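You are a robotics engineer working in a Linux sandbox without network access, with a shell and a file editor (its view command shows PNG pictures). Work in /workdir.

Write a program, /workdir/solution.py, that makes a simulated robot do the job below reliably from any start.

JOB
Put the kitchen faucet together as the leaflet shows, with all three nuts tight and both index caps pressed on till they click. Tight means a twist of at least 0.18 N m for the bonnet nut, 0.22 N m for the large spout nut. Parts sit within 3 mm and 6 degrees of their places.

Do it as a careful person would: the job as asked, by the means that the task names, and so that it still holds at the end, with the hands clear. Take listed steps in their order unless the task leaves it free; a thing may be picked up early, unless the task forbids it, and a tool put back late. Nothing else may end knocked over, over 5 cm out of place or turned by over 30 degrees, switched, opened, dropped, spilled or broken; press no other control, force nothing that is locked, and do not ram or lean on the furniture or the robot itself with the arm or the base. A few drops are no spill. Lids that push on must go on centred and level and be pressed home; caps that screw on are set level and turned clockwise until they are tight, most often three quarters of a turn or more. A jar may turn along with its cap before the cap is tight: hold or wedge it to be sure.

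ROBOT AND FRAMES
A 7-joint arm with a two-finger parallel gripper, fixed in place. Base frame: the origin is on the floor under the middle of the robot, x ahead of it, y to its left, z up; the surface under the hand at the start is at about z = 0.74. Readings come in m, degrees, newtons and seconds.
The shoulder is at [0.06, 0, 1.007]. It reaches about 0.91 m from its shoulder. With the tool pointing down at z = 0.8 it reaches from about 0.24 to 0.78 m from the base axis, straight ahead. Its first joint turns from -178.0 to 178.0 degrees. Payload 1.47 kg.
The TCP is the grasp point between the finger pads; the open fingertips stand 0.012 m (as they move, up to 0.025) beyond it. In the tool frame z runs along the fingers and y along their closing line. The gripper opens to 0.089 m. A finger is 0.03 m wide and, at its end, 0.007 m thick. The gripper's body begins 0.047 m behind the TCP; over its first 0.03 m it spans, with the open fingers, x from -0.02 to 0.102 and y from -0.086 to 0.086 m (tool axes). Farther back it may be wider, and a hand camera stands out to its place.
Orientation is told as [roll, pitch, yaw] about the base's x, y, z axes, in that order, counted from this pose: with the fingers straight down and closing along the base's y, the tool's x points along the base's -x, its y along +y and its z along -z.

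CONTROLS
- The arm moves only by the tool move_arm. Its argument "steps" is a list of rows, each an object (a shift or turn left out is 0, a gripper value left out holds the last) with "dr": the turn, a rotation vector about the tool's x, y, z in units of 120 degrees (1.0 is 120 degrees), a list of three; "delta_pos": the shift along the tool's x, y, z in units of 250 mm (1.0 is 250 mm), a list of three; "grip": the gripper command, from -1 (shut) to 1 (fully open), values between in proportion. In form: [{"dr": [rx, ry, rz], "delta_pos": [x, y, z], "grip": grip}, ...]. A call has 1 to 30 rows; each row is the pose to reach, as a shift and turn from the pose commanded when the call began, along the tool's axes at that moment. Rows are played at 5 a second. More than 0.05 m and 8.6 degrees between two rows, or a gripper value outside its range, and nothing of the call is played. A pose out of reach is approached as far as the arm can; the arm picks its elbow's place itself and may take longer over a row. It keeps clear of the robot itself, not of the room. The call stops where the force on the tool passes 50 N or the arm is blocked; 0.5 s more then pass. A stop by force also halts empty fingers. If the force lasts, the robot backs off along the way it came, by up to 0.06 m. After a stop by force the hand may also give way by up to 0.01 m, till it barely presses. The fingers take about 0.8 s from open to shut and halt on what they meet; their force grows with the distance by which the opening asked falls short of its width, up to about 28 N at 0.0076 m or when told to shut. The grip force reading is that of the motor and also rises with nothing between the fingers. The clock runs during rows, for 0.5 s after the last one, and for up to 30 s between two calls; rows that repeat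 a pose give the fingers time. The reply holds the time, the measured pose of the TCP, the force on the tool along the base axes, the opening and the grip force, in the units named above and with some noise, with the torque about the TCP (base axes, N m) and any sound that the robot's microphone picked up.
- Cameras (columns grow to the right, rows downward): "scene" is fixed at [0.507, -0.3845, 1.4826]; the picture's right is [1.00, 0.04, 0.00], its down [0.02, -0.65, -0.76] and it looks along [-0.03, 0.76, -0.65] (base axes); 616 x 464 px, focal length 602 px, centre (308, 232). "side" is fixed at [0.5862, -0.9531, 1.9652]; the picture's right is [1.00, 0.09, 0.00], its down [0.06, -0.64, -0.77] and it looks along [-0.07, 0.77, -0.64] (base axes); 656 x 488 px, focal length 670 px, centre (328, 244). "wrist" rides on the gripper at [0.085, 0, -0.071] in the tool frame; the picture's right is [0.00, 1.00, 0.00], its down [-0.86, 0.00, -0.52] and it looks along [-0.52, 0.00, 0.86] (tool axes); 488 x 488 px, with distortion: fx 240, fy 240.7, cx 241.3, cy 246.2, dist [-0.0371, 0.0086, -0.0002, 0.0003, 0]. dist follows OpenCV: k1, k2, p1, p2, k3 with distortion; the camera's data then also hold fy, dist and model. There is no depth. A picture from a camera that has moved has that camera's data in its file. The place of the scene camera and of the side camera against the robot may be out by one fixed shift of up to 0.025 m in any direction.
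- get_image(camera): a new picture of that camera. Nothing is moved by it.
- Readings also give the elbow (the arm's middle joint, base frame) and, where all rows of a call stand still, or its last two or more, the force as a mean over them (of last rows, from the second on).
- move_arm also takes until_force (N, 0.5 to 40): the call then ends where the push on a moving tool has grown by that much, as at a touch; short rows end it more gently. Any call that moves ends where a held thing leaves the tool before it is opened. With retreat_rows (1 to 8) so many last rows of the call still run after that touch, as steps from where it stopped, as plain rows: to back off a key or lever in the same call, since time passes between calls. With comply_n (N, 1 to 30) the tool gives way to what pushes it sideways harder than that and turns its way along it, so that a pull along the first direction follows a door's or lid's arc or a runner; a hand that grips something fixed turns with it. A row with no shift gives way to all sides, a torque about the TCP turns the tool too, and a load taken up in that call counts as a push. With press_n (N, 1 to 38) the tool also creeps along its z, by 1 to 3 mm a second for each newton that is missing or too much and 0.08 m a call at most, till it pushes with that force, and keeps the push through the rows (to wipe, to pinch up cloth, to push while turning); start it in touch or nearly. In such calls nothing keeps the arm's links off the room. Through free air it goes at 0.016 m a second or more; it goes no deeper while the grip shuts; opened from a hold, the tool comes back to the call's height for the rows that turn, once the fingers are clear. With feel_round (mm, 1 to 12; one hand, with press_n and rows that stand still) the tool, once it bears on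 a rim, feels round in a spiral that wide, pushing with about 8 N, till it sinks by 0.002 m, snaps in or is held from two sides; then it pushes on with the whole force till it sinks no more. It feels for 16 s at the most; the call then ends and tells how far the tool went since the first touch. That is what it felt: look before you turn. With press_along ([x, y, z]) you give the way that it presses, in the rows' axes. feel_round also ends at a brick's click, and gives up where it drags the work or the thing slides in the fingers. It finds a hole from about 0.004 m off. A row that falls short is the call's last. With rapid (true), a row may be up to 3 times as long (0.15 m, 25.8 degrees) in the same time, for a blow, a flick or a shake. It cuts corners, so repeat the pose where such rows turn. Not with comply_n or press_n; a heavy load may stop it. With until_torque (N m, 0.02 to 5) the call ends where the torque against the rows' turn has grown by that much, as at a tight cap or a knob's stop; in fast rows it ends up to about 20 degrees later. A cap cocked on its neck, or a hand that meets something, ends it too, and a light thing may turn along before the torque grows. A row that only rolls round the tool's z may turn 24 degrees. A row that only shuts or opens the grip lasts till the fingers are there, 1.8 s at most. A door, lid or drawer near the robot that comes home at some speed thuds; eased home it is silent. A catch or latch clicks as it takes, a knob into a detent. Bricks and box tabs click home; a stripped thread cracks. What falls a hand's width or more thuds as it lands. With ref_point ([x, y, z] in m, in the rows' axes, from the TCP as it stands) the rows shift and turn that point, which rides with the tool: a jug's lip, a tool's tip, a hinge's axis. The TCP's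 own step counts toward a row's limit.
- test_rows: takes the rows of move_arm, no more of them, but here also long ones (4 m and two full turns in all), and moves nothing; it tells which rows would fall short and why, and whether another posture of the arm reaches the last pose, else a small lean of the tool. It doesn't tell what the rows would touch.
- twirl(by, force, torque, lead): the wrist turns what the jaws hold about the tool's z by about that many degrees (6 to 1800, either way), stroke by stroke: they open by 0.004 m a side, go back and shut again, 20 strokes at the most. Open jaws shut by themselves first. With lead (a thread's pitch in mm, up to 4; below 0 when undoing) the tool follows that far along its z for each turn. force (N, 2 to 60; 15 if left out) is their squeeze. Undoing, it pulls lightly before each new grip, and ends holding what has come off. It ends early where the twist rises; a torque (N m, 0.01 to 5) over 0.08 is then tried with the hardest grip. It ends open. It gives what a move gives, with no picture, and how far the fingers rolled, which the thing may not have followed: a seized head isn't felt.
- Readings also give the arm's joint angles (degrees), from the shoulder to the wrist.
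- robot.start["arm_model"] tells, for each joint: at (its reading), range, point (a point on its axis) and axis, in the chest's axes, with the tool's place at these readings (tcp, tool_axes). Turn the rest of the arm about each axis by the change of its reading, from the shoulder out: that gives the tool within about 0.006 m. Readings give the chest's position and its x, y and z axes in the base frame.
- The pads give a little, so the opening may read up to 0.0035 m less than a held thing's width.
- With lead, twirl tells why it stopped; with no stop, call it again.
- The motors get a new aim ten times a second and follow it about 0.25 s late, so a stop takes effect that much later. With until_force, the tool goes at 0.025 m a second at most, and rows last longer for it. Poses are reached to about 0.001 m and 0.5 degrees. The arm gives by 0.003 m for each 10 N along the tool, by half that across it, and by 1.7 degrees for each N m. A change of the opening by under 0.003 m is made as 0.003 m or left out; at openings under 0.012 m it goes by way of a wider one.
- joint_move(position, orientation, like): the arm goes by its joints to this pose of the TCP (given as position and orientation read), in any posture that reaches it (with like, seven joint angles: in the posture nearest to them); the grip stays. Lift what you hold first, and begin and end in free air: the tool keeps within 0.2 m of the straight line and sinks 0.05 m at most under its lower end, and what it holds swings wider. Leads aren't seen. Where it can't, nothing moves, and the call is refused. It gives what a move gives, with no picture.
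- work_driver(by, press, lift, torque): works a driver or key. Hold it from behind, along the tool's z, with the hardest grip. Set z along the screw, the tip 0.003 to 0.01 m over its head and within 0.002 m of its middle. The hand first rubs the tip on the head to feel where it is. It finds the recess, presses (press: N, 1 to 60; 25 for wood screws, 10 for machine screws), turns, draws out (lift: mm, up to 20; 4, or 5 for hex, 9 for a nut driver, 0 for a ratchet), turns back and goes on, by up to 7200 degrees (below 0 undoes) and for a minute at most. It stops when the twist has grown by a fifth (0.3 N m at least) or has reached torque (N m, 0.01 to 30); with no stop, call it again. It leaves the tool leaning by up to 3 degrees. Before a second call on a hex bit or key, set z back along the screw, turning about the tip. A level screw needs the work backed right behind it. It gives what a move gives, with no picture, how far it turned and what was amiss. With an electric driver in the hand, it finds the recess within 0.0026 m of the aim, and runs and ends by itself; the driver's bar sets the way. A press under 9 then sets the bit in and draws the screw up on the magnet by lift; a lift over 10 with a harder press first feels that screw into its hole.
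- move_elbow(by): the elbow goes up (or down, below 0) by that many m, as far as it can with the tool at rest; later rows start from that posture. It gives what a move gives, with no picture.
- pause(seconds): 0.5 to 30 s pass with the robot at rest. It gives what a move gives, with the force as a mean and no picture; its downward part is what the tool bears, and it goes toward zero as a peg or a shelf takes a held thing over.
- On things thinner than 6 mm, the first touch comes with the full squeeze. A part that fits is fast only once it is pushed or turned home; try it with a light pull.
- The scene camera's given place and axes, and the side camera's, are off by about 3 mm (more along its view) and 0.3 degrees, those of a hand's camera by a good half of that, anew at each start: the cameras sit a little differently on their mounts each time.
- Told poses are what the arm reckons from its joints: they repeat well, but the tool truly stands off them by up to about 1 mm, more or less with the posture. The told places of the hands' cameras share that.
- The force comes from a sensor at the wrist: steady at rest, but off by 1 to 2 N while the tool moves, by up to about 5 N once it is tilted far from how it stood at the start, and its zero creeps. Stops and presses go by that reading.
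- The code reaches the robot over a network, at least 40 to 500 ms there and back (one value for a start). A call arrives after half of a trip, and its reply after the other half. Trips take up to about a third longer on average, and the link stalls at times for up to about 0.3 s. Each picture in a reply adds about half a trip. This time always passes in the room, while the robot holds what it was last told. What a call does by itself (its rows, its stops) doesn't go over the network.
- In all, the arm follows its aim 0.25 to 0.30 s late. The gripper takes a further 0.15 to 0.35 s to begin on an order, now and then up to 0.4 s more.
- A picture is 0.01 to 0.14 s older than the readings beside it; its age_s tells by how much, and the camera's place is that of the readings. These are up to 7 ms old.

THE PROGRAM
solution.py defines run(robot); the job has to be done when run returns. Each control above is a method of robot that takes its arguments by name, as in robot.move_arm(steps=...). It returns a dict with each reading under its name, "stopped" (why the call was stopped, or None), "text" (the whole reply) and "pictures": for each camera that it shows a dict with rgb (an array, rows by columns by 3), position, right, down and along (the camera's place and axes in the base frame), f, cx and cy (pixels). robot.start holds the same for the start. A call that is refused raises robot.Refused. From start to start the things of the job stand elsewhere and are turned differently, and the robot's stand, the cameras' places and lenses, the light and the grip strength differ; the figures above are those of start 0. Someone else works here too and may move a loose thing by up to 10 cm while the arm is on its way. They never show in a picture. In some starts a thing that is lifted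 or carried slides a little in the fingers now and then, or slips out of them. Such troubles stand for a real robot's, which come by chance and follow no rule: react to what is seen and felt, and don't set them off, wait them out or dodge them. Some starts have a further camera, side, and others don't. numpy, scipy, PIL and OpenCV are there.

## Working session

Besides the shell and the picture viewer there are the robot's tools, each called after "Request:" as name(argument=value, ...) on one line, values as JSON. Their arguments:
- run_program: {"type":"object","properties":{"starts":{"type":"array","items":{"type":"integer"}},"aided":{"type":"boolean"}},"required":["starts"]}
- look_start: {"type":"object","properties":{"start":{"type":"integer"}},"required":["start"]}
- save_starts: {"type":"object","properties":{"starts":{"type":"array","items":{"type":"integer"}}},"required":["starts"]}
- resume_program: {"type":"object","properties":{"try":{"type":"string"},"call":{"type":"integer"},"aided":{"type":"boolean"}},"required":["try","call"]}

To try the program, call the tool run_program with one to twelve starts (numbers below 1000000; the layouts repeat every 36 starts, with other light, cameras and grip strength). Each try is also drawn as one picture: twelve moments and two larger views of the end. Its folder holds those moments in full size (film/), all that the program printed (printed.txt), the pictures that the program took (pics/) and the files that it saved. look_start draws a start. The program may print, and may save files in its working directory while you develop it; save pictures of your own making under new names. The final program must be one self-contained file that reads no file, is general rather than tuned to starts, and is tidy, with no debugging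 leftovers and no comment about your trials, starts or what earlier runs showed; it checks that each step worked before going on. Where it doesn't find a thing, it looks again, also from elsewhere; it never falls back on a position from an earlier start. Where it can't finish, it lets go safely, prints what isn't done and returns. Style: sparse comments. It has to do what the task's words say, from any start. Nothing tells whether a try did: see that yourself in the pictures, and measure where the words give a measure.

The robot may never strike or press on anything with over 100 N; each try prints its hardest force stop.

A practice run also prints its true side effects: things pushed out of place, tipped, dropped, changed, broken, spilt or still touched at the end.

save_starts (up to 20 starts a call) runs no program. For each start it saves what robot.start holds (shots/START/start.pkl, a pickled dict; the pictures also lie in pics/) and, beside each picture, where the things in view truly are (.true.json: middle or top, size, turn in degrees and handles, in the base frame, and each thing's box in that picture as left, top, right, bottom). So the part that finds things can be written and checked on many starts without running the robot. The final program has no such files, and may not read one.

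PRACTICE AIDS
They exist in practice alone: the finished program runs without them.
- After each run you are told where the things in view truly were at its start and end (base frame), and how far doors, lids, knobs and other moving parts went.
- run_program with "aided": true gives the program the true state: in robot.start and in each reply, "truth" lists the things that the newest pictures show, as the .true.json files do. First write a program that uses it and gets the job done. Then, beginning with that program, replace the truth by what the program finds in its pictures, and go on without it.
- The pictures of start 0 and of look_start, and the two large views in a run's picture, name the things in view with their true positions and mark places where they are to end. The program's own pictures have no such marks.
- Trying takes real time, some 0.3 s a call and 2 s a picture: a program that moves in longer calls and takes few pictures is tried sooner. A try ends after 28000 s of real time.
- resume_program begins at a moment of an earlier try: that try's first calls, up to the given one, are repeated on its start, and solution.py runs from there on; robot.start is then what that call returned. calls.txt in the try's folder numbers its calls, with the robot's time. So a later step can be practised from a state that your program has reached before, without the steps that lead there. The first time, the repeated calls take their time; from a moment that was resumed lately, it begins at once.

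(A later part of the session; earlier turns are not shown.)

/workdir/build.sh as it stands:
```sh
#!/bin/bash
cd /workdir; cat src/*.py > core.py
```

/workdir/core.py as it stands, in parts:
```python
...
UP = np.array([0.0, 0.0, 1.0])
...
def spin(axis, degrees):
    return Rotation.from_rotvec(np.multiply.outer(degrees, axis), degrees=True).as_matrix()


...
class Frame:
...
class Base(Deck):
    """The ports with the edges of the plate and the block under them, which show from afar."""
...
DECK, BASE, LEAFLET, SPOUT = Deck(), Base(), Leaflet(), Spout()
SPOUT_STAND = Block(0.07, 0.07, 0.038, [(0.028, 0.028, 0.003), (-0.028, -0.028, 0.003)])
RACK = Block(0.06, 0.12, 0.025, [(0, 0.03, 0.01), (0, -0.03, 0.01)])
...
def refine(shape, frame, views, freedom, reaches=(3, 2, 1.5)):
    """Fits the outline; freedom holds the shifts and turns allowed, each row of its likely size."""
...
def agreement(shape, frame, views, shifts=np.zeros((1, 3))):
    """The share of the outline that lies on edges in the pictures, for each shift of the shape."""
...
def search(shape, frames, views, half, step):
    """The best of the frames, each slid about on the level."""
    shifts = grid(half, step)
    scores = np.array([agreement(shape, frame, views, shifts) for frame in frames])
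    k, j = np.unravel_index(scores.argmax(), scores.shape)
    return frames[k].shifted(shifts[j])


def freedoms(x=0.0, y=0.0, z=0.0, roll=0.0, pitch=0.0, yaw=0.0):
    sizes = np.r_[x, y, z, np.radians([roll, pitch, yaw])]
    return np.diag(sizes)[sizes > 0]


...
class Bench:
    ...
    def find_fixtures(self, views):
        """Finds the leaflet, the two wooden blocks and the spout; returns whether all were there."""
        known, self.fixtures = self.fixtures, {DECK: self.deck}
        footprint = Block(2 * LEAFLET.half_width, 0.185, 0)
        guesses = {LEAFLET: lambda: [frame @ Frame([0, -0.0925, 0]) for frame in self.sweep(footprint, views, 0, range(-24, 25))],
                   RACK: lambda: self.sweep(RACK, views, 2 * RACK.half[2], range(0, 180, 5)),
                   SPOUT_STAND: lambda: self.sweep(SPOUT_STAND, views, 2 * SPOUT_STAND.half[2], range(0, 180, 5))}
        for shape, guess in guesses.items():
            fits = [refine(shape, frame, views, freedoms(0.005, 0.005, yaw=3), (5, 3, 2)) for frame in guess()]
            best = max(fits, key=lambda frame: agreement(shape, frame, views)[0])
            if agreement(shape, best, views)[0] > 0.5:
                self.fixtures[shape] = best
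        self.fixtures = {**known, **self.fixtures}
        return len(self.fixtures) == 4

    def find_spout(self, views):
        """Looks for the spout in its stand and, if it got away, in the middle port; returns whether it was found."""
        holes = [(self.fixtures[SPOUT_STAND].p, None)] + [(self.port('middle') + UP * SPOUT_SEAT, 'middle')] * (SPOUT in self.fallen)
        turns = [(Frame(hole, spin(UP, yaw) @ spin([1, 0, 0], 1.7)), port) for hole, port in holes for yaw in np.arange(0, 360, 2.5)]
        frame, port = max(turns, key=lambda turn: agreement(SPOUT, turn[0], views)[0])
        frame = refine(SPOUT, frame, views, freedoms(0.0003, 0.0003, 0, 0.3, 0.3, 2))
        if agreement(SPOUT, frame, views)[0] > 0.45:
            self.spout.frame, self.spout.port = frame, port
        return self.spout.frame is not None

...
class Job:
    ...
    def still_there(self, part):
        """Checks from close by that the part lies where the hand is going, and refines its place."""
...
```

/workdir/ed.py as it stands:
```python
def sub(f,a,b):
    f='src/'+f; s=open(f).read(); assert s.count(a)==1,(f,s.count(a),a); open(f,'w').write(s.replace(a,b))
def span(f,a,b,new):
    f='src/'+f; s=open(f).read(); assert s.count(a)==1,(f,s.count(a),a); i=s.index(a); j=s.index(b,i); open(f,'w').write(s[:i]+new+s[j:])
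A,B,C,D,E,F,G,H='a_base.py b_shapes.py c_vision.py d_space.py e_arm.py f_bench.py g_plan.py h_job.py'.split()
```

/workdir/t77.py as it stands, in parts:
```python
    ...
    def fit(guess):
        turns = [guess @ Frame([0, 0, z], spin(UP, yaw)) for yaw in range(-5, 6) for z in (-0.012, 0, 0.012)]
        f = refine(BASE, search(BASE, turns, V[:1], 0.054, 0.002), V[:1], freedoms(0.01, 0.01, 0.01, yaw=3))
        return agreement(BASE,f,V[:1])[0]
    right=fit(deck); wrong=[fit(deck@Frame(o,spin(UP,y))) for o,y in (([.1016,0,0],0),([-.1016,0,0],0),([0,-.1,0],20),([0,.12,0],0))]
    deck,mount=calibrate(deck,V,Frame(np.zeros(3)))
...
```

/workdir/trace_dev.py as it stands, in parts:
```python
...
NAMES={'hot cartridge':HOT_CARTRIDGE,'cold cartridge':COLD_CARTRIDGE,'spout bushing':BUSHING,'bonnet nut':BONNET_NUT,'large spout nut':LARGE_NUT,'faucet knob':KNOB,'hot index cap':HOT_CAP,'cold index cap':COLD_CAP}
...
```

```bash
cd /workdir && cat > /tmp/e90.py <<'E'
from ed import *
sub(F,"""            if agreement(shape, best, views)[0] > 0.5:
""","""            if agreement(shape, best, views)[0] > {LEAFLET: 0.33, RACK: 0.6, SPOUT_STAND: 0.43}[shape]:
""")
sub(F,"if agreement(SPOUT, frame, views)[0] > 0.45:","if agreement(SPOUT, frame, views)[0] > 0.38:")
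sub(H,"""            turns = [guess @ Frame([0, 0, z], spin(UP, yaw)) for yaw in range(-5, 6) for z in (-0.012, 0, 0.012)]
            deck = refine(BASE, search(BASE, turns, views, 0.054, 0.002), views, freedoms(0.01, 0.01, 0.01, yaw=3))
            if agreement(BASE, deck, views)[0] > 0.53:
""","""            turns = [[guess @ Frame([x, 0, z], spin(UP, yaw)) for yaw in range(-5, 6) for z in (-0.012, 0, 0.012)] for x in (0, -0.1, 0.1)]
            fits = [refine(BASE, search(BASE, frames, views, 0.054, 0.002), views, freedoms(0.01, 0.01, 0.01, yaw=3)) for frames in turns]
            deck = max(fits, key=lambda frame: agreement(BASE, frame, views)[0])
            if agreement(BASE, deck, views)[0] > 0.47:
""")
E
PYTHONPATH=/workdir python /tmp/e90.py && ./build.sh && cat trace_dev.py | head -120; cat ev.sh; sed -n 1,30p runs/033_start222/log.txt
```

```text
# development wrapper: traces the job and stores its pictures
import sys,pickle,time,traceback; sys.path.insert(0,'/workdir')
import core
from core import *
np.set_printoptions(suppress=True,linewidth=200,precision=4)
NAMES={'hot cartridge':HOT_CARTRIDGE,'cold cartridge':COLD_CARTRIDGE,'spout bushing':BUSHING,'bonnet nut':BONNET_NUT,'large spout nut':LARGE_NUT,'faucet knob':KNOB,'hot index cap':HOT_CAP,'cold index cap':COLD_CAP}
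class Spy:
    def __init__(s,r): s.r=r; s.start=r.start; s.Refused=r.Refused; s.n=0; s.t=0; s.truth=r.start.get('truth'); s.log=open('log.txt','w'); s.job=None; s.drop=None; s.w=.089
    def __getattr__(s,name):
        f=getattr(s.r,name)
        def g(**k):
            if name=='move_arm' and s.drop is not None and s.job.held and 'press_n' not in k and 'grip' not in k['steps'][0]:
                rows=k['steps']
                if s.drop<len(rows):
                    rows=[dict(r) for r in rows+rows[-1:]*8]; i=s.drop; s.drop=None
                    rows[i]['grip']=min(2*(s.w+.008)/.089-1,1); rows[i+3]['grip']=-1; k['steps']=rows[:min(i+7,30)] if i+3<30 else rows[i-5:i+7]
                    print('DROP',s.job.held.shape.name,'#%d'%s.n,file=s.log,flush=True)
                    o=f(**k); s.n+=1; o=s.r.pause(seconds=.5); o['stopped']='the held thing left the tool'; f2=lambda **k:o
                else: s.drop-=len(rows); f2=f
            else: f2=f
            o=f2(**k); s.n+=1; s.w=o.get('width',s.w)
            if o.get('truth'): s.truth=o['truth']
            if 'time' in o: s.t=o['time']
            if 'position' in o:
                print(s.n,name,len(k.get('steps',[])),{a:b for a,b in k.items() if a not in('steps','press_along','like','position','orientation')},'t%.1f'%s.t,np.array(o['position']),np.array(o['orientation']),'F',np.array(o['force']),'T',np.array(o['ft_torque']),'w',o['width'],o['stopped'],[l for l in o['text'].splitlines() if l.startswith(('heard','felt','out of','fell'))],file=s.log,flush=True)
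            else: print(s.n,name,k,file=s.log,flush=True)
            return o
        return g
def make(robot,Base=Job):
    spy=Spy(robot); shots=[]; stack=[]
    class J(Base):
        def view(s):
            pic=s.arm.picture(); v=View(pic,s.arm.tool,s.arm.width); v.correct(s.mount)
            shots.append(dict(pic=pic,p=s.arm.tool.p,R=s.arm.tool.R,w=s.arm.width,tag='/'.join(stack),truth=spy.truth,n=spy.n,aim=getattr(s,'aim',None),mount=(s.mount.p,s.mount.R),
                held=s.held and s.held.shape.name,in_hand=s.held and (s.in_hand.p,s.in_hand.R),deck=s.bench and (s.bench.deck.p,s.bench.deck.R)))
            return v
        def inspect(s,guess,shapes):
            s.aim=point=guess.spot; r=Base.inspect(s,guess,shapes)
            T=[t for t in spy.truth or [] if t['name'] in NAMES and np.linalg.norm(point-t['centre'])<.035]
            print('      seen',r and (r.shape.name,round(lean(r.frame.axis)),round(heading(r.frame.axis)),round(r.score,2)),(s.bench.deck.into(point)*1e3+[0,0,78]).round(),'TRUE',[(t['name'],t['tilt'],r and round(1e3*np.linalg.norm(r.frame.p-t['centre']),1)) for t in T],file=spy.log); return r
        def take(s,part,*a):
            print('      take',part.shape.name,round(lean(part.frame.axis)),'tilt',round(s.arm.pose[4]),np.array(a),file=spy.log); return Base.take(s,part,*a)
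        def feel_height(s):
            r=Base.feel_height(s); print('height %.1f -> %.4f'%(r*1e3,s.bench.deck.p[2]+r)); return r
        def load_has_slid(s):
            stack.append('look_at_load'); old=s.in_hand; r=Base.load_has_slid(s); stack.pop()
            if r: print('SLID',s.held.shape.name,'#%d'%spy.n,((s.in_hand.p-old.p)*1e3).round(1),round(upright_tilt(s.in_hand)-upright_tilt(old),1))
            return r
    def wrapm(name):
        f=getattr(J,name)
        def g(s,*a,**k):
            d=[x.shape.name if isinstance(x,Part) else getattr(x,'name',x) for x in a if isinstance(x,(Part,str,Turned,Spout))]
            stack.append(name); print('  '*len(stack)+'>',name,*d,'#%d t%.0f'%(spy.n,spy.t),file=spy.log,flush=True)
            try: return f(s,*a,**k)
            except Failed as e:
                if not hasattr(e,'said'): e.said=1; print('  '*len(stack)+'!',name,e,file=spy.log,flush=True); e.args=('%s [#%d %s]'%(e,spy.n,name),)
                raise
            except Exception as e:
                if not hasattr(e,'said'): e.said=1; print('EXC',name,'#%d'%spy.n,traceback.format_exc()[-600:])
                raise
            finally: stack.pop()
        setattr(J,name,g)
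    for n,f in vars(Base).items():
        if callable(f) and not isinstance(f,staticmethod) and n in TRACED: wrapm(n)
    job=J(spy); spy.job=job; return job,spy,shots
TRACED='inspect fetch leave take_spout leave_spout free_hand still_there see_spout pull_tight study_table survey pick insert sink press_home tighten set_down fit_spout recover assemble spot_again release find_deck clear_ways right_spout final_check look_at_load'.split()
def go(robot,main=lambda job:job.run()):
    job,spy,shots=make(robot); t=time.process_time()
    try: main(job)
    except Failed as e: print('Stopped:',e,[(s.name,p) for s,p in job.todo][:2])
    except Exception: traceback.print_exc(file=sys.stdout)
    print('calls',spy.n,'time',round(spy.t),'cpu',round(time.process_time()-t),'pics',len(shots))
    pickle.dump(shots,open('shots.pkl','wb'))

def drops(job):
    """drop every part somewhere on its way, then photograph the result"""
    spy=job.robot; rng=np.random.default_rng(int(abs(spy.start['pictures']['scene']['position'][0])*1e6)); job.study_table(); B=job.bench
    for shape,port in STEPS[:-1]:
        L=[p for p in B.parts if p.shape is shape and p.loose and p.frame]
        if not L: continue
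        part=L[0]
        try:
            g=job.plan.grasp(part,port)
            if not g or g.gap<.005: B.parts.remove(part); continue
            n=np.linalg.norm((part.frame.p-B.port(port))[:2])/.02
            spy.drop=int(rng.uniform(1,8+n)); job.pick(part,port); f=FITS[shape]
            seat=job.plan.port_pose(part,job.in_hand,port)[0]; job.travel(moved(seat,UP*(f.entry-f.seat+.015)))
            spy.drop=0; job.arm.glide(job.arm.tool); job.check_hold()
        except Failed as e:
            if 'slipped' not in str(e): print('skip',e)
            else: print('dropped',shape.name,'at',(B.deck.into(job.arm.tool.p)*1e3).round())
        spy.drop=None; B.parts.remove(part); job.withdraw(.14)
    job.open_to(OPEN); spy.mark='drops'
    job.overview(B.deck)
    for x,sw,t in((-.08,0,10),(.08,0,10),(-.06,-80,20),(.06,80,20),(0,0,45)): job.look(B.deck.out([x,0,-.03]),.24,sw,t)
    T=[t for t in spy.truth if t['name'] in NAMES]
    for t in T:
        print(t['name'],(B.deck.into(t['centre'])*1e3+[0,0,78]).round(),t['tilt'])
        if t['centre'][2]>.7 and (t['tilt']>45 or rng.uniform()<.5) and 'cart' not in t['name']: job.look(np.array(t['centre']),.17,rng.uniform(-60,60),10)

def nuts(job):
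    """place and release the large nut many times"""
    rng=np.random.default_rng(1); job.study_table(); B=job.bench; arm=job.arm
    job.assemble(BUSHING,'middle')
    part=[p for p in B.parts if p.shape is LARGE_NUT][0]; f=FITS[LARGE_NUT]; travel=f.entry-f.seat
    job.pick(part,'middle'); seat=job.hover(lambda:job.plan.port_pose(part,job.in_hand,'middle')[0],travel+.015); out=[]
    for k in range(30):
        off=np.r_[rng.normal(0,.0005,2),0]
        job.sink(seat.shifted(off),travel,f.push); z0=arm.tool.p[2]-seat.p[2]
        if k%2: arm.press(8,8,comply_n=1.5)
        if arm.force[2]>3: arm.press(1,8,comply_n=1)
        p=arm.tool.p; F=arm.force; arm.grip(arm.width+.016); d=(arm.tool.p-p)*1e3
        print('AB'[k%2],'z %.1f %.1f'%(z0*1e3,(p[2]-seat.p[2])*1e3),'F',F,'d',d.round(1),arm.stopped or '')
        arm.glide(seat); arm.glide(seat); arm.grip(0); c=B.port('middle')
        for j in range(4):
            arm.turn(c,-20)
            arm.glide(arm.tool.shifted(UP*(travel+.01)),until_force=8)
            if not arm.stopped: break
        else: print('cannot lift',arm.force); arm.grip(.06); break
        if j: print('   needed',j+1)
#!/bin/bash
# ev.sh run from to : events and stops only
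awk -v a=$2 -v b=$3 '{ if ($1 ~ /^[0-9]+$/) n=$1; if (n>=a && n<=b) print }' runs/$1/log.txt | grep -E "seen|take |!|TOUCH|changed by|> (pick|set_down|insert)|heard|DROP" | sed -E "s/ +/ /g; s/move_arm //; s/stopped in row [0-9]+: //; s/the force on the tool changed by as much as was asked.*/TOUCH/; s/; the commanded pose.*//; s/ None \[\]//; s/'//g" | cut -c1-160
  > study_table #0 t0
1 move_arm 2 {} t1.1 [0.2864 0.4451 1.1297] [0. 0. 0.] F [-0.1  0.   0.2] T [-0.01 -0.02  0.  ] w 0.0887 None []
2 joint_move 0 {} t4.2 [0.2413 0.356  1.1368] [   0.     0.  -117.1] F [0. 0. 0.] T [-0.01  0.    0.  ] w 0.0887 None []
    > find_deck #2 t4
3 move_arm 9 {} t7.7 [0.5662 0.282  1.0913] [   0.     9.9 -150.7] F [-0.1 -0.1 -0.1] T [ 0.03 -0.01  0.01] w 0.0887 None []
4 get_image {'camera': 'wrist'}
5 move_arm 8 {} t14.5 [0.2836 0.3873 1.0513] [   0.1   10.  -120. ] F [-0.1 -0.1  0. ] T [ 0.01 -0.02  0.  ] w 0.0887 None []
6 get_image {'camera': 'wrist'}
7 move_arm 4 {} t17.1 [0.363  0.4842 1.0446] [  -0.2   20.1 -121.7] F [-0.1 -0.2 -0.3] T [ 0.04 -0.03  0.  ] w 0.0887 None []
8 get_image {'camera': 'wrist'}
9 move_arm 13 {} t20.7 [0.4104 0.4536 1.0447] [ -0.2  20.2 150.1] F [0. 0. 0.] T [0.   0.   0.01] w 0.0887 None []
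10 get_image {'camera': 'wrist'}
11 move_arm 10 {} t23.9 [0.4656 0.19   1.0534] [   0.     9.8 -154.8] F [-0.1 -0.1  0. ] T [0.01 0.   0.  ] w 0.0887 None []
12 get_image {'camera': 'wrist'}
13 move_arm 7 {} t26.4 [0.671  0.0097 1.0519] [   0.3    9.8 -179.1] F [-0.4 -0.3  0. ] T [ 0.01 -0.06  0.02] w 0.0887 None []
14 get_image {'camera': 'wrist'}
15 move_arm 4 {} t28.4 [0.7644 0.1186 1.0462] [  -0.2   20.2 -170.4] F [-0.2 -0.5 -0.1] T [ 0.07 -0.03  0.04] w 0.0887 None []
16 get_image {'camera': 'wrist'}
17 move_arm 12 {} t32.2 [0.7047 0.1207 1.0444] [ -0.1  20.  -88.2] F [-0.3 -0.5 -0.3] T [ 0.07 -0.04 -0.01] w 0.0887 None []
18 get_image {'camera': 'wrist'}
19 move_arm 7 {} t36.5 [0.6235 0.2321 0.9233] [  0.2  -0.1 -64.9] F [ 0.2 -0.9  0.5] T [0.07 0.04 0.01] w 0.0887 None []
20 get_image {'camera': 'wrist'}
21 move_arm 13 {} t40.1 [0.5847 0.248  0.9229] [  -0.1    0.1 -154.6] F [ 0.1 -0.1  0. ] T [0.01 0.02 0.  ] w 0.0887 None []
22 get_image {'camera': 'wrist'}
23 move_arm 3 {} t42.7 [0.518  0.3134 0.9229] [  -0.1   -0.3 -145.4] F [ 0.1 -0.2  0.2] T [0.03 0.02 0.01] w 0.0887 None []
24 get_image {'camera': 'wrist'}
25 move_arm 13 {} t46.4 [0.5244 0.3529 0.9236] [ -0.1  -0.1 124.2] F [-0.1 -0.1  0.1] T [ 0.01 -0.01  0.  ] w 0.0887 None []
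26 get_image {'camera': 'wrist'}
27 move_arm 10 {} t49.6 [0.4963 0.3402 0.8794] [  0.   40.  150.3] F [ 0.1 -0.1  0.1] T [-0.01  0.02  0.01] w 0.0887 None []
28 get_image {'camera': 'wrist'}
```

```bash
cd /workdir && python - <<'E'
s=open('trace_dev.py').read()
s=s.replace("""def make(robot,Base=Job):
""","""LAST=[None]; READ=[]; LOW={}
_ag=core.agreement
def _agr(*a,**k):
    r=_ag(*a,**k); LAST[0]=float(r[0]); return r
core.agreement=_agr
_rd=core.Bench.reading
def _rdg(s,*a,**k):
    r=_rd(s,*a,**k); READ.append(r.score); return r
core.Bench.reading=_rdg
def low(k,v):
    if v is not None: LOW[k]=round(min(LOW.get(k,9),float(v)),2)
def make(robot,Base=Job):
""")
s=s.replace("""        def feel_height(s):
""","""        def still_there(s,part):
            LAST[0]=None; Base.still_there(s,part); low('still.22',LAST[0])
        def see_spout(s,part):
            Base.see_spout(s,part); low('spout.36',LAST[0])
        def find_deck(s):
            r=Base.find_deck(s); low('base.47',LAST[0]); return r
        def spot_again(s,part):
            READ.clear(); Base.spot_again(s,part); low('again.18',READ[0] if READ else None)
        def feel_height(s):
""")
s=s.replace("""            T=[t for t in spy.truth or [] if t['name'] in NAMES and np.linalg.norm(point-t['centre'])<.035]
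""","""            T=[t for t in spy.truth or [] if t['name'] in NAMES and np.linalg.norm(point-t['centre'])<.035]; low('insp.28',r and r.score)
""")
s=s.replace("'pics',len(shots))\n    pickle.dump(shots","'pics',len(shots),LOW)\n    pickle.dump(shots",1)
s=s.replace("    job,spy,shots=make(robot); t=time.process_time()\n","    LOW.clear(); job,spy,shots=make(robot); t=time.process_time()\n",1)
open('trace_dev.py','w').write(s)
E
cat solution.py; python -c "import trace_dev"; df -h /workdir | tail -1; du -sh runs
```

```text
import sys; sys.path.insert(0,'/workdir')
import trace_dev
def run(robot):
    trace_dev.go(robot)
/dev/vda        252G   16G   66G  19% /
13G	runs
```

Request:
run_program(starts=[226,227,228,229,230,231,232,233,234,235,236,237], aided=true)

```text
start 226: the program ran to its end; ended at 1229 s after 719 calls; force stops 0; side effects: none; picture: runs/034_start226/film.png
truly, at the start (base frame, m): hot cartridge middle [0.461, 0.319, 0.777], turned -19.0 degrees; faucet knob middle [0.32, 0.309, 0.752], turned 53.0 degrees; cold cartridge middle [0.527, 0.452, 0.777], turned -54.0 degrees; faucet knob middle [0.58, 0.152, 0.752], turned 59.0 degrees; spout bushing middle [0.656, 0.022, 0.756], turned 142.0 degrees; gooseneck spout middle [0.816, -0.005, 0.852], turned -45.0 degrees; bonnet nut middle [0.372, 0.478, 0.752], turned -60.0 degrees; hot index cap middle [0.493, 0.27, 0.747], turned -130.0 degrees; bonnet nut middle [0.748, 0.023, 0.752], turned 90.0 degrees; cold index cap middle [0.593, 0.043, 0.747], turned 92.0 degrees; large spout nut middle [0.438, 0.197, 0.751], turned 92.0 degrees
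truly, at the end (base frame, m): hot cartridge middle [0.576, 0.294, 0.831], turned -26.0 degrees; faucet knob middle [0.719, 0.151, 0.845], turned 21.0 degrees; cold cartridge middle [0.719, 0.151, 0.831], turned -88.0 degrees; faucet knob middle [0.576, 0.294, 0.845], turned 73.0 degrees; spout bushing middle [0.647, 0.222, 0.812], turned 159.0 degrees; gooseneck spout middle [0.604, 0.181, 0.904], turned -46.0 degrees; bonnet nut middle [0.575, 0.294, 0.821], turned -74.0 degrees; hot index cap middle [0.576, 0.294, 0.865], turned -155.0 degrees; bonnet nut middle [0.719, 0.151, 0.821], turned 93.0 degrees; cold index cap middle [0.719, 0.151, 0.865], turned 100.0 degrees; large spout nut middle [0.647, 0.223, 0.82], turned 110.0 degrees
truly, parts that move: vise jaw slides from 0 (shut) to 33 (open) mm: 0 at the start, 0 to 0 on the way, 0 at the end; vise crank turns from 0 (shut) to 1980 (open) degrees: 0 at the start, 0 to 0 on the way, 0 at the end
height -0.4 -> 0.8175
Trouble: the large nut is not under the fingers [#433 still_there].
calls 719 time 1229 cpu 53 pics 72 {'base.47': 0.67, 'insp.28': 0.63, 'again.18': 0.36, 'still.22': 0.4, 'spout.36': 0.65}

start 227: the program ran to its end; ended at 1401 s after 838 calls; force stops 0; side effects: none; picture: runs/034_start227/film.png
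truly, at the start (base frame, m): hot cartridge middle [0.342, 0.465, 0.777], turned 72.0 degrees; faucet knob middle [0.192, 0.549, 0.752], turned 88.0 degrees; cold cartridge middle [0.435, 0.305, 0.777], turned 161.0 degrees; faucet knob middle [0.546, 0.233, 0.752], turned 102.0 degrees; spout bushing middle [0.504, 0.333, 0.756], turned 103.0 degrees; gooseneck spout middle [0.71, 0.172, 0.852], turned -45.0 degrees; bonnet nut middle [0.388, 0.356, 0.752], turned -121.0 degrees; hot index cap middle [0.39, 0.259, 0.747], turned -42.0 degrees; bonnet nut middle [0.638, 0.215, 0.752], turned -53.0 degrees; cold index cap middle [0.839, 0.238, 0.747], turned 75.0 degrees; large spout nut middle [0.618, 0.094, 0.751], turned -62.0 degrees
truly, at the end (base frame, m): hot cartridge middle [0.469, 0.472, 0.831], turned 63.0 degrees; faucet knob middle [0.613, 0.328, 0.845], turned 43.0 degrees; cold cartridge middle [0.613, 0.328, 0.831], turned 156.0 degrees; faucet knob middle [0.469, 0.471, 0.845], turned 123.0 degrees; spout bushing middle [0.541, 0.4, 0.812], turned 99.0 degrees; gooseneck spout middle [0.499, 0.358, 0.904], turned -45.0 degrees; bonnet nut middle [0.469, 0.471, 0.821], turned -111.0 degrees; hot index cap middle [0.469, 0.472, 0.865], turned -28.0 degrees; bonnet nut middle [0.613, 0.328, 0.821], turned 168.0 degrees; cold index cap middle [0.613, 0.328, 0.865], turned 88.0 degrees; large spout nut middle [0.541, 0.399, 0.82], turned -112.0 degrees
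truly, parts that move: vise jaw slides from 0 (shut) to 33 (open) mm: 0 at the start, 0 to 0 on the way, 0 at the end; vise crank turns from 0 (shut) to 1980 (open) degrees: 0 at the start, 0 to 0 on the way, 0 at the end
height -0.4 -> 0.8186
Trouble: the bonnet nut slipped out of the fingers [#138 pick].
SLID bonnet nut #325 [-0.  0.  7.] 0.0
Trouble: the cold cap slipped out of the fingers [#692 pick].
calls 838 time 1401 cpu 84 pics 104 {'base.47': 0.72, 'insp.28': 0.54, 'again.18': 0.56, 'still.22': 0.45, 'spout.36': 0.59}

start 228: the program ran to its end; ended at 1483 s after 784 calls; force stops 0; side effects: none; picture: runs/034_start228/film.png
truly, at the start (base frame, m): hot cartridge middle [0.392, 0.445, 0.777], turned 77.0 degrees; faucet knob middle [0.278, 0.504, 0.752], turned -120.0 degrees; cold cartridge middle [0.211, 0.565, 0.777], turned 26.0 degrees; faucet knob middle [0.665, 0.236, 0.752], turned -155.0 degrees; spout bushing middle [0.463, 0.39, 0.756], turned -33.0 degrees; gooseneck spout middle [0.745, 0.207, 0.852], turned -45.0 degrees; bonnet nut middle [0.407, 0.535, 0.752], turned -72.0 degrees; hot index cap middle [0.457, 0.692, 0.747], turned -95.0 degrees; bonnet nut middle [0.624, 0.153, 0.752], turned -172.0 degrees; cold index cap middle [0.592, 0.286, 0.747], turned -166.0 degrees; large spout nut middle [0.539, 0.244, 0.751], turned 41.0 degrees
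truly, at the end (base frame, m): hot cartridge middle [0.505, 0.507, 0.831], turned 68.0 degrees; faucet knob middle [0.505, 0.507, 0.845], turned -105.0 degrees; cold cartridge middle [0.648, 0.363, 0.831], turned -23.0 degrees; faucet knob middle [0.648, 0.363, 0.845], turned -146.0 degrees; spout bushing middle [0.576, 0.435, 0.812], turned -37.0 degrees; gooseneck spout middle [0.534, 0.394, 0.904], turned -46.0 degrees; bonnet nut middle [0.505, 0.507, 0.821], turned -69.0 degrees; hot index cap middle [0.505, 0.507, 0.865], turned -112.0 degrees; bonnet nut middle [0.648, 0.363, 0.821], turned -132.0 degrees; cold index cap middle [0.648, 0.363, 0.865], turned -149.0 degrees; large spout nut middle [0.576, 0.435, 0.82], turned 69.0 degrees
truly, parts that move: vise jaw slides from 0 (shut) to 33 (open) mm: 0 at the start, 0 to 0 on the way, 0 at the end; vise crank turns from 0 (shut) to 1980 (open) degrees: 0 at the start, 0 to 0 on the way, 0 at the end
height -0.5 -> 0.8184
Trouble: the knob slipped out of the fingers [#576 pick].
Trouble: the knob is not under the fingers [#634 still_there].
calls 784 time 1483 cpu 65 pics 88 {'base.47': 0.78, 'insp.28': 0.54, 'again.18': 0.59, 'still.22': 0.46, 'spout.36': 0.61}

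start 229: the program ran to its end; ended at 1239 s after 701 calls; force stops 0; side effects: none; picture: runs/034_start229/film.png
truly, at the start (base frame, m): hot cartridge middle [0.508, 0.239, 0.777], turned -71.0 degrees; faucet knob middle [0.354, 0.602, 0.752], turned -17.0 degrees; cold cartridge middle [0.364, 0.35, 0.777], turned 141.0 degrees; faucet knob middle [0.376, 0.194, 0.752], turned 44.0 degrees; spout bushing middle [0.261, 0.593, 0.756], turned 79.0 degrees; gooseneck spout middle [0.71, 0.102, 0.852], turned -45.0 degrees; bonnet nut middle [0.232, 0.394, 0.752], turned 167.0 degrees; hot index cap middle [0.292, 0.346, 0.747], turned -65.0 degrees; bonnet nut middle [0.549, 0.128, 0.752], turned 132.0 degrees; cold index cap middle [0.492, 0.146, 0.747], turned 152.0 degrees; large spout nut middle [0.704, 0.215, 0.751], turned -45.0 degrees; faucet leaflet middle [0.667, 0.454, 0.873], turned -45.0 degrees
truly, at the end (base frame, m): hot cartridge middle [0.469, 0.4, 0.831], turned -57.0 degrees; faucet knob middle [0.613, 0.257, 0.845], turned -57.0 degrees; cold cartridge middle [0.613, 0.257, 0.831], turned 121.0 degrees; faucet knob middle [0.469, 0.4, 0.845], turned 55.0 degrees; spout bushing middle [0.54, 0.329, 0.812], turned 34.0 degrees; gooseneck spout middle [0.5, 0.286, 0.904], turned -43.0 degrees; bonnet nut middle [0.469, 0.401, 0.821], turned 122.0 degrees; hot index cap middle [0.469, 0.4, 0.865], turned -75.0 degrees; bonnet nut middle [0.613, 0.257, 0.821], turned 103.0 degrees; cold index cap middle [0.613, 0.257, 0.865], turned 163.0 degrees; large spout nut middle [0.541, 0.329, 0.82], turned 3.0 degrees
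truly, parts that move: vise jaw slides from 0 (shut) to 33 (open) mm: 0 at the start, 0 to 0 on the way, 0 at the end; vise crank turns from 0 (shut) to 1980 (open) degrees: 0 at the start, 0 to 0 on the way, 0 at the end
height -0.8 -> 0.8180
calls 701 time 1239 cpu 41 pics 61 {'base.47': 0.74, 'insp.28': 0.58, 'again.18': 0.46, 'still.22': 0.46, 'spout.36': 0.58}

start 230: the program ran to its end; ended at 1310 s after 751 calls; force stops 0; side effects: none; picture: runs/034_start230/film.png
truly, at the start (base frame, m): hot cartridge middle [0.504, 0.449, 0.777], turned 11.0 degrees; faucet knob middle [0.312, 0.319, 0.752], turned -155.0 degrees; cold cartridge middle [0.526, 0.391, 0.777], turned 133.0 degrees; faucet knob middle [0.613, 0.086, 0.752], turned -64.0 degrees; spout bushing middle [0.722, 0.03, 0.756], turned 16.0 degrees; gooseneck spout middle [0.816, -0.005, 0.852], turned -45.0 degrees; bonnet nut middle [0.441, 0.154, 0.752], turned 53.0 degrees; hot index cap middle [0.258, 0.352, 0.747], turned 133.0 degrees; bonnet nut middle [0.437, 0.265, 0.752], turned 70.0 degrees; cold index cap middle [0.651, -0.035, 0.747], turned 87.0 degrees; large spout nut middle [0.55, 0.181, 0.751], turned 30.0 degrees
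truly, at the end (base frame, m): hot cartridge middle [0.575, 0.294, 0.831], turned -6.0 degrees; faucet knob middle [0.719, 0.151, 0.845], turned 157.0 degrees; cold cartridge middle [0.719, 0.151, 0.831], turned 98.0 degrees; faucet knob middle [0.575, 0.294, 0.845], turned -40.0 degrees; spout bushing middle [0.646, 0.222, 0.812], turned 22.0 degrees; gooseneck spout middle [0.606, 0.181, 0.904], turned -44.0 degrees; bonnet nut middle [0.719, 0.151, 0.821], turned 30.0 degrees; hot index cap middle [0.575, 0.294, 0.865], turned 98.0 degrees; bonnet nut middle [0.575, 0.294, 0.821], turned 48.0 degrees; cold index cap middle [0.719, 0.151, 0.865], turned 85.0 degrees; large spout nut middle [0.647, 0.223, 0.82], turned 49.0 degrees
truly, parts that move: vise jaw slides from 0 (shut) to 33 (open) mm: 0 at the start, 0 to 0 on the way, 0 at the end
height -0.8 -> 0.8173
Trouble: the knob slipped out of the fingers [#602 pick].
SLID spout #715 [-10.9   0.    6.3] 0.0
calls 751 time 1310 cpu 50 pics 75 {'base.47': 0.78, 'insp.28': 0.65, 'again.18': 0.57, 'still.22': 0.54, 'spout.36': 0.68}

start 231: the program ran to its end; ended at 1578 s after 754 calls; force stops 0; side effects: none; picture: runs/034_start231/film.png
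truly, at the start (base frame, m): hot cartridge middle [0.373, 0.365, 0.777], turned -141.0 degrees; faucet knob middle [0.194, 0.585, 0.752], turned -143.0 degrees; cold cartridge middle [0.214, 0.4, 0.777], turned 22.0 degrees; faucet knob middle [0.581, 0.154, 0.752], turned 114.0 degrees; spout bushing middle [0.301, 0.424, 0.756], turned 146.0 degrees; gooseneck spout middle [0.674, 0.137, 0.852], turned -45.0 degrees; bonnet nut middle [0.469, 0.226, 0.752], turned -164.0 degrees; hot index cap middle [0.27, 0.374, 0.747], turned -167.0 degrees; bonnet nut middle [0.416, 0.316, 0.752], turned -61.0 degrees; cold index cap middle [0.555, 0.089, 0.747], turned -53.0 degrees; large spout nut middle [0.307, 0.328, 0.751], turned -55.0 degrees
truly, at the end (base frame, m): hot cartridge middle [0.434, 0.436, 0.831], turned -139.0 degrees; faucet knob middle [0.434, 0.435, 0.845], turned 153.0 degrees; cold cartridge middle [0.578, 0.292, 0.831], turned -16.0 degrees; faucet knob middle [0.577, 0.292, 0.845], turned 60.0 degrees; spout bushing middle [0.505, 0.364, 0.812], turned 119.0 degrees; gooseneck spout middle [0.464, 0.322, 0.904], turned -45.0 degrees; bonnet nut middle [0.577, 0.292, 0.821], turned 164.0 degrees; hot index cap middle [0.434, 0.436, 0.865], turned 178.0 degrees; bonnet nut middle [0.434, 0.436, 0.821], turned -53.0 degrees; cold index cap middle [0.578, 0.292, 0.865], turned -68.0 degrees; large spout nut middle [0.506, 0.364, 0.82], turned -112.0 degrees
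truly, parts that move: vise jaw slides from 0 (shut) to 33 (open) mm: 0 at the start, 0 to 0 on the way, 0 at the end; vise crank turns from 0 (shut) to 1980 (open) degrees: 0 at the start, 0 to 0 on the way, 0 at the end
height -0.6 -> 0.8181
Trouble: the knob is not under the fingers [#581 still_there].
calls 754 time 1578 cpu 57 pics 75 {'base.47': 0.71, 'insp.28': 0.56, 'again.18': 0.51, 'still.22': 0.45, 'spout.36': 0.6}

start 232: the program ran to its end; ended at 1143 s after 692 calls; force stops 0; side effects: none; picture: runs/034_start232/film.png
truly, at the start (base frame, m): hot cartridge middle [0.355, 0.5, 0.777], turned 138.0 degrees; faucet knob middle [0.198, 0.334, 0.752], turned -58.0 degrees; cold cartridge middle [0.392, 0.264, 0.777], turned -54.0 degrees; faucet knob middle [0.491, 0.033, 0.752], turned -24.0 degrees; spout bushing middle [0.313, 0.316, 0.756], turned 62.0 degrees; gooseneck spout middle [0.71, 0.031, 0.852], turned -45.0 degrees; bonnet nut middle [0.508, 0.159, 0.752], turned -25.0 degrees; hot index cap middle [0.398, 0.406, 0.747], turned -12.0 degrees; bonnet nut middle [0.614, 0.051, 0.752], turned -106.0 degrees; cold index cap middle [0.376, 0.183, 0.747], turned 128.0 degrees; large spout nut middle [0.426, 0.142, 0.751], turned -121.0 degrees
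truly, at the end (base frame, m): hot cartridge middle [0.469, 0.33, 0.831], turned 119.0 degrees; faucet knob middle [0.469, 0.329, 0.845], turned -85.0 degrees; cold cartridge middle [0.613, 0.186, 0.831], turned -52.0 degrees; faucet knob middle [0.613, 0.186, 0.845], turned -11.0 degrees; spout bushing middle [0.54, 0.258, 0.812], turned 34.0 degrees; gooseneck spout middle [0.498, 0.217, 0.904], turned -46.0 degrees; bonnet nut middle [0.469, 0.33, 0.821], turned -65.0 degrees; hot index cap middle [0.469, 0.33, 0.865], turned -88.0 degrees; bonnet nut middle [0.613, 0.186, 0.821], turned -22.0 degrees; cold index cap middle [0.613, 0.186, 0.865], turned 121.0 degrees; large spout nut middle [0.541, 0.258, 0.82], turned -123.0 degrees
truly, parts that move: vise jaw slides from 0 (shut) to 33 (open) mm: 0 at the start, 0 to 0 on the way, 0 at the end
height -0.5 -> 0.8182
calls 692 time 1143 cpu 38 pics 59 {'base.47': 0.79, 'again.18': 0.61, 'still.22': 0.33, 'spout.36': 0.58}

start 233: the program ran to its end; ended at 1432 s after 743 calls; force stops 0; side effects: none; picture: runs/034_start233/film.png
truly, at the start (base frame, m): hot cartridge middle [0.386, 0.418, 0.777], turned 85.0 degrees; faucet knob middle [0.425, 0.522, 0.752], turned 21.0 degrees; cold cartridge middle [0.472, 0.596, 0.777], turned -67.0 degrees; faucet knob middle [0.853, 0.103, 0.752], turned -36.0 degrees; spout bushing middle [0.419, 0.359, 0.756], turned 20.0 degrees; gooseneck spout middle [0.745, 0.137, 0.852], turned -45.0 degrees; bonnet nut middle [0.498, 0.276, 0.752], turned -70.0 degrees; hot index cap middle [0.529, 0.324, 0.747], turned -161.0 degrees; bonnet nut middle [0.568, 0.191, 0.752], turned -45.0 degrees; cold index cap middle [0.702, 0.174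, 0.747], turned 26.0 degrees; large spout nut middle [0.628, 0.076, 0.751], turned -141.0 degrees
truly, at the end (base frame, m): hot cartridge middle [0.505, 0.436, 0.831], turned 71.0 degrees; faucet knob middle [0.505, 0.435, 0.845], turned -67.0 degrees; cold cartridge middle [0.649, 0.292, 0.831], turned -98.0 degrees; faucet knob middle [0.649, 0.292, 0.845], turned -68.0 degrees; spout bushing middle [0.576, 0.364, 0.812], turned -9.0 degrees; gooseneck spout middle [0.536, 0.321, 0.904], turned -44.0 degrees; bonnet nut middle [0.505, 0.436, 0.821], turned -61.0 degrees; hot index cap middle [0.505, 0.436, 0.865], turned -160.0 degrees; bonnet nut middle [0.648, 0.292, 0.821], turned -80.0 degrees; cold index cap middle [0.649, 0.292, 0.865], turned 76.0 degrees; large spout nut middle [0.576, 0.364, 0.82], turned 169.0 degrees
truly, parts that move: vise jaw slides from 0 (shut) to 33 (open) mm: 0 at the start, 0 to 0 on the way, 0 at the end; vise crank turns from 0 (shut) to 1980 (open) degrees: 0 at the start, 0 to 0 on the way, 0 at the end
height -0.1 -> 0.8185
calls 743 time 1431 cpu 69 pics 61 {'base.47': 0.72, 'again.18': 0.43, 'still.22': 0.3, 'spout.36': 0.56}

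start 234: the program ran to its end; ended at 1230 s after 693 calls; force stops 0; side effects: none; picture: runs/034_start234/film.png
truly, at the start (base frame, m): hot cartridge middle [0.346, 0.471, 0.777], turned 1.0 degrees; faucet knob middle [0.441, 0.315, 0.752], turned -112.0 degrees; cold cartridge middle [0.492, 0.406, 0.777], turned 40.0 degrees; faucet knob middle [0.76, 0.093, 0.752], turned -43.0 degrees; spout bushing middle [0.553, 0.311, 0.756], turned 111.0 degrees; gooseneck spout middle [0.851, 0.101, 0.852], turned -45.0 degrees; bonnet nut middle [0.573, 0.488, 0.752], turned 91.0 degrees; hot index cap middle [0.586, 0.149, 0.747], turned 174.0 degrees; bonnet nut middle [0.535, 0.213, 0.752], turned -77.0 degrees; cold index cap middle [0.862, 0.015, 0.747], turned 165.0 degrees; large spout nut middle [0.62, 0.234, 0.751], turned -112.0 degrees
truly, at the end (base frame, m): hot cartridge middle [0.611, 0.401, 0.831], turned -19.0 degrees; faucet knob middle [0.611, 0.4, 0.845], turned -110.0 degrees; cold cartridge middle [0.755, 0.257, 0.831], turned 12.0 degrees; faucet knob middle [0.755, 0.257, 0.845], turned -48.0 degrees; spout bushing middle [0.682, 0.329, 0.812], turned 102.0 degrees; gooseneck spout middle [0.642, 0.286, 0.904], turned -43.0 degrees; bonnet nut middle [0.611, 0.401, 0.821], turned -6.0 degrees; hot index cap middle [0.611, 0.401, 0.865], turned -165.0 degrees; bonnet nut middle [0.754, 0.257, 0.821], turned -82.0 degrees; cold index cap middle [0.755, 0.257, 0.865], turned 150.0 degrees; large spout nut middle [0.682, 0.329, 0.82], turned -124.0 degrees
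truly, parts that move: vise jaw slides from 0 (shut) to 33 (open) mm: 0 at the start, 0 to 0 on the way, 0 at the end
height -0.5 -> 0.8180
calls 693 time 1230 cpu 46 pics 59 {'base.47': 0.75, 'again.18': 0.52, 'still.22': 0.36, 'spout.36': 0.59}

start 235: the program ran to its end; ended at 1312 s after 768 calls; force stops 1, the hardest at 50 N; side effects: none; picture: runs/034_start235/film.png
truly, at the start (base frame, m): hot cartridge middle [0.51, 0.206, 0.777], turned -80.0 degrees; faucet knob middle [0.379, 0.554, 0.752], turned -168.0 degrees; cold cartridge middle [0.493, 0.271, 0.777], turned 114.0 degrees; faucet knob middle [0.807, 0.169, 0.752], turned 31.0 degrees; spout bushing middle [0.408, 0.247, 0.756], turned -75.0 degrees; gooseneck spout middle [0.816, 0.066, 0.852], turned -45.0 degrees; bonnet nut middle [0.395, 0.343, 0.752], turned -28.0 degrees; hot index cap middle [0.331, 0.308, 0.747], turned -53.0 degrees; bonnet nut middle [0.757, 0.106, 0.752], turned 131.0 degrees; cold index cap middle [0.581, 0.243, 0.747], turned -124.0 degrees; large spout nut middle [0.628, 0.096, 0.751], turned -159.0 degrees
truly, at the end (base frame, m): hot cartridge middle [0.575, 0.365, 0.831], turned -69.0 degrees; faucet knob middle [0.575, 0.365, 0.845], turned 173.0 degrees; cold cartridge middle [0.719, 0.221, 0.831], turned 97.0 degrees; faucet knob middle [0.719, 0.221, 0.845], turned 55.0 degrees; spout bushing middle [0.647, 0.293, 0.812], turned -44.0 degrees; gooseneck spout middle [0.607, 0.251, 0.904], turned -44.0 degrees; bonnet nut middle [0.575, 0.365, 0.821], turned -66.0 degrees; hot index cap middle [0.575, 0.365, 0.865], turned -63.0 degrees; bonnet nut middle [0.719, 0.221, 0.821], turned 156.0 degrees; cold index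 cap middle [0.719, 0.221, 0.865], turned -151.0 degrees; large spout nut middle [0.647, 0.293, 0.82], turned -124.0 degrees
truly, parts that move: vise jaw slides from 0 (shut) to 33 (open) mm: 0 at the start, 0 to 0 on the way, 0 at the end; vise crank turns from 0 (shut) to 1980 (open) degrees: 0 at the start, 0 to 0 on the way, 0 at the end
height -0.6 -> 0.8183
Trouble: the bushing is not under the fingers [#105 still_there].
Trouble: the large nut slipped out of the fingers [#471 insert].
calls 768 time 1312 cpu 68 pics 84 {'base.47': 0.72, 'insp.28': 0.5, 'again.18': 0.49, 'still.22': 0.32, 'spout.36': 0.54}

start 236: the program ran to its end; ended at 1237 s after 721 calls; force stops 0; side effects: none; picture: runs/034_start236/film.png
truly, at the start (base frame, m): hot cartridge middle [0.346, 0.467, 0.777], turned 15.0 degrees; faucet knob middle [0.481, 0.408, 0.752], turned -163.0 degrees; cold cartridge middle [0.484, 0.624, 0.777], turned -44.0 degrees; faucet knob middle [0.743, 0.158, 0.752], turned -43.0 degrees; spout bushing middle [0.385, 0.359, 0.756], turned -27.0 degrees; gooseneck spout middle [0.816, 0.137, 0.852], turned -45.0 degrees; bonnet nut middle [0.56, 0.275, 0.752], turned 179.0 degrees; hot index cap middle [0.536, 0.379, 0.747], turned 168.0 degrees; bonnet nut middle [0.453, 0.307, 0.752], turned -83.0 degrees; cold index cap middle [0.625, 0.25, 0.747], turned 83.0 degrees; large spout nut middle [0.636, 0.173, 0.751], turned -140.0 degrees
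truly, at the end (base frame, m): hot cartridge middle [0.575, 0.436, 0.831], turned -1.0 degrees; faucet knob middle [0.575, 0.436, 0.845], turned -177.0 degrees; cold cartridge middle [0.719, 0.292, 0.831], turned -77.0 degrees; faucet knob middle [0.72, 0.292, 0.845], turned -34.0 degrees; spout bushing middle [0.647, 0.363, 0.812], turned -41.0 degrees; gooseneck spout middle [0.606, 0.323, 0.904], turned -45.0 degrees; bonnet nut middle [0.575, 0.436, 0.821], turned 178.0 degrees; hot index cap middle [0.575, 0.436, 0.865], turned -166.0 degrees; bonnet nut middle [0.719, 0.292, 0.821], turned -140.0 degrees; cold index cap middle [0.719, 0.292, 0.865], turned 112.0 degrees; large spout nut middle [0.647, 0.364, 0.82], turned -120.0 degrees
truly, parts that move: vise jaw slides from 0 (shut) to 33 (open) mm: 0 at the start, 0 to 0 on the way, 0 at the end
height -0.6 -> 0.8175
calls 721 time 1237 cpu 75 pics 63 {'base.47': 0.79, 'insp.28': 0.63, 'again.18': 0.56, 'still.22': 0.35, 'spout.36': 0.66}

start 237: the program ran to its end; ended at 1418 s after 767 calls; force stops 0; side effects: none; picture: runs/034_start237/film.png
truly, at the start (base frame, m): hot cartridge middle [0.601, 0.421, 0.777], turned -18.0 degrees; faucet knob middle [0.629, 0.251, 0.752], turned 156.0 degrees; cold cartridge middle [0.502, 0.227, 0.777], turned -34.0 degrees; faucet knob middle [0.445, -0.206, 0.752], turned -154.0 degrees; spout bushing middle [0.52, 0.119, 0.756], turned -5.0 degrees; gooseneck spout middle [0.574, -0.23, 0.852], turned -90.0 degrees; bonnet nut middle [0.467, 0.31, 0.752], turned -134.0 degrees; hot index cap middle [0.474, 0.056, 0.747], turned 162.0 degrees; bonnet nut middle [0.713, -0.195, 0.752], turned -20.0 degrees; cold index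 cap middle [0.562, -0.166, 0.747], turned 160.0 degrees; large spout nut middle [0.442, -0.002, 0.751], turned -176.0 degrees
truly, at the end (base frame, m): hot cartridge middle [0.615, 0.152, 0.831], turned -44.0 degrees; faucet knob middle [0.615, 0.152, 0.845], turned 113.0 degrees; cold cartridge middle [0.615, -0.052, 0.831], turned -62.0 degrees; faucet knob middle [0.614, -0.052, 0.845], turned -111.0 degrees; spout bushing middle [0.616, 0.05, 0.812], turned -18.0 degrees; gooseneck spout middle [0.557, 0.048, 0.904], turned -88.0 degrees; bonnet nut middle [0.615, 0.152, 0.821], turned -147.0 degrees; hot index cap middle [0.615, 0.152, 0.865], turned 167.0 degrees; bonnet nut middle [0.615, -0.052, 0.821], turned -47.0 degrees; cold index cap middle [0.615, -0.052, 0.865], turned 174.0 degrees; large spout nut middle [0.615, 0.05, 0.82], turned -147.0 degrees
truly, parts that move: vise jaw slides from 0 (shut) to 33 (open) mm: 0 at the start, 0 to 0 on the way, 0 at the end; vise crank turns from 0 (shut) to 1980 (open) degrees: 0 at the start, 0 to 0 on the way, 0 at the end
height -0.5 -> 0.8184
Trouble: the bushing is not under the fingers [#106 still_there].
calls 767 time 1418 cpu 71 pics 88 {'base.47': 0.78, 'insp.28': 0.48, 'again.18': 0.6, 'still.22': 0.47, 'spout.36': 0.64}
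```

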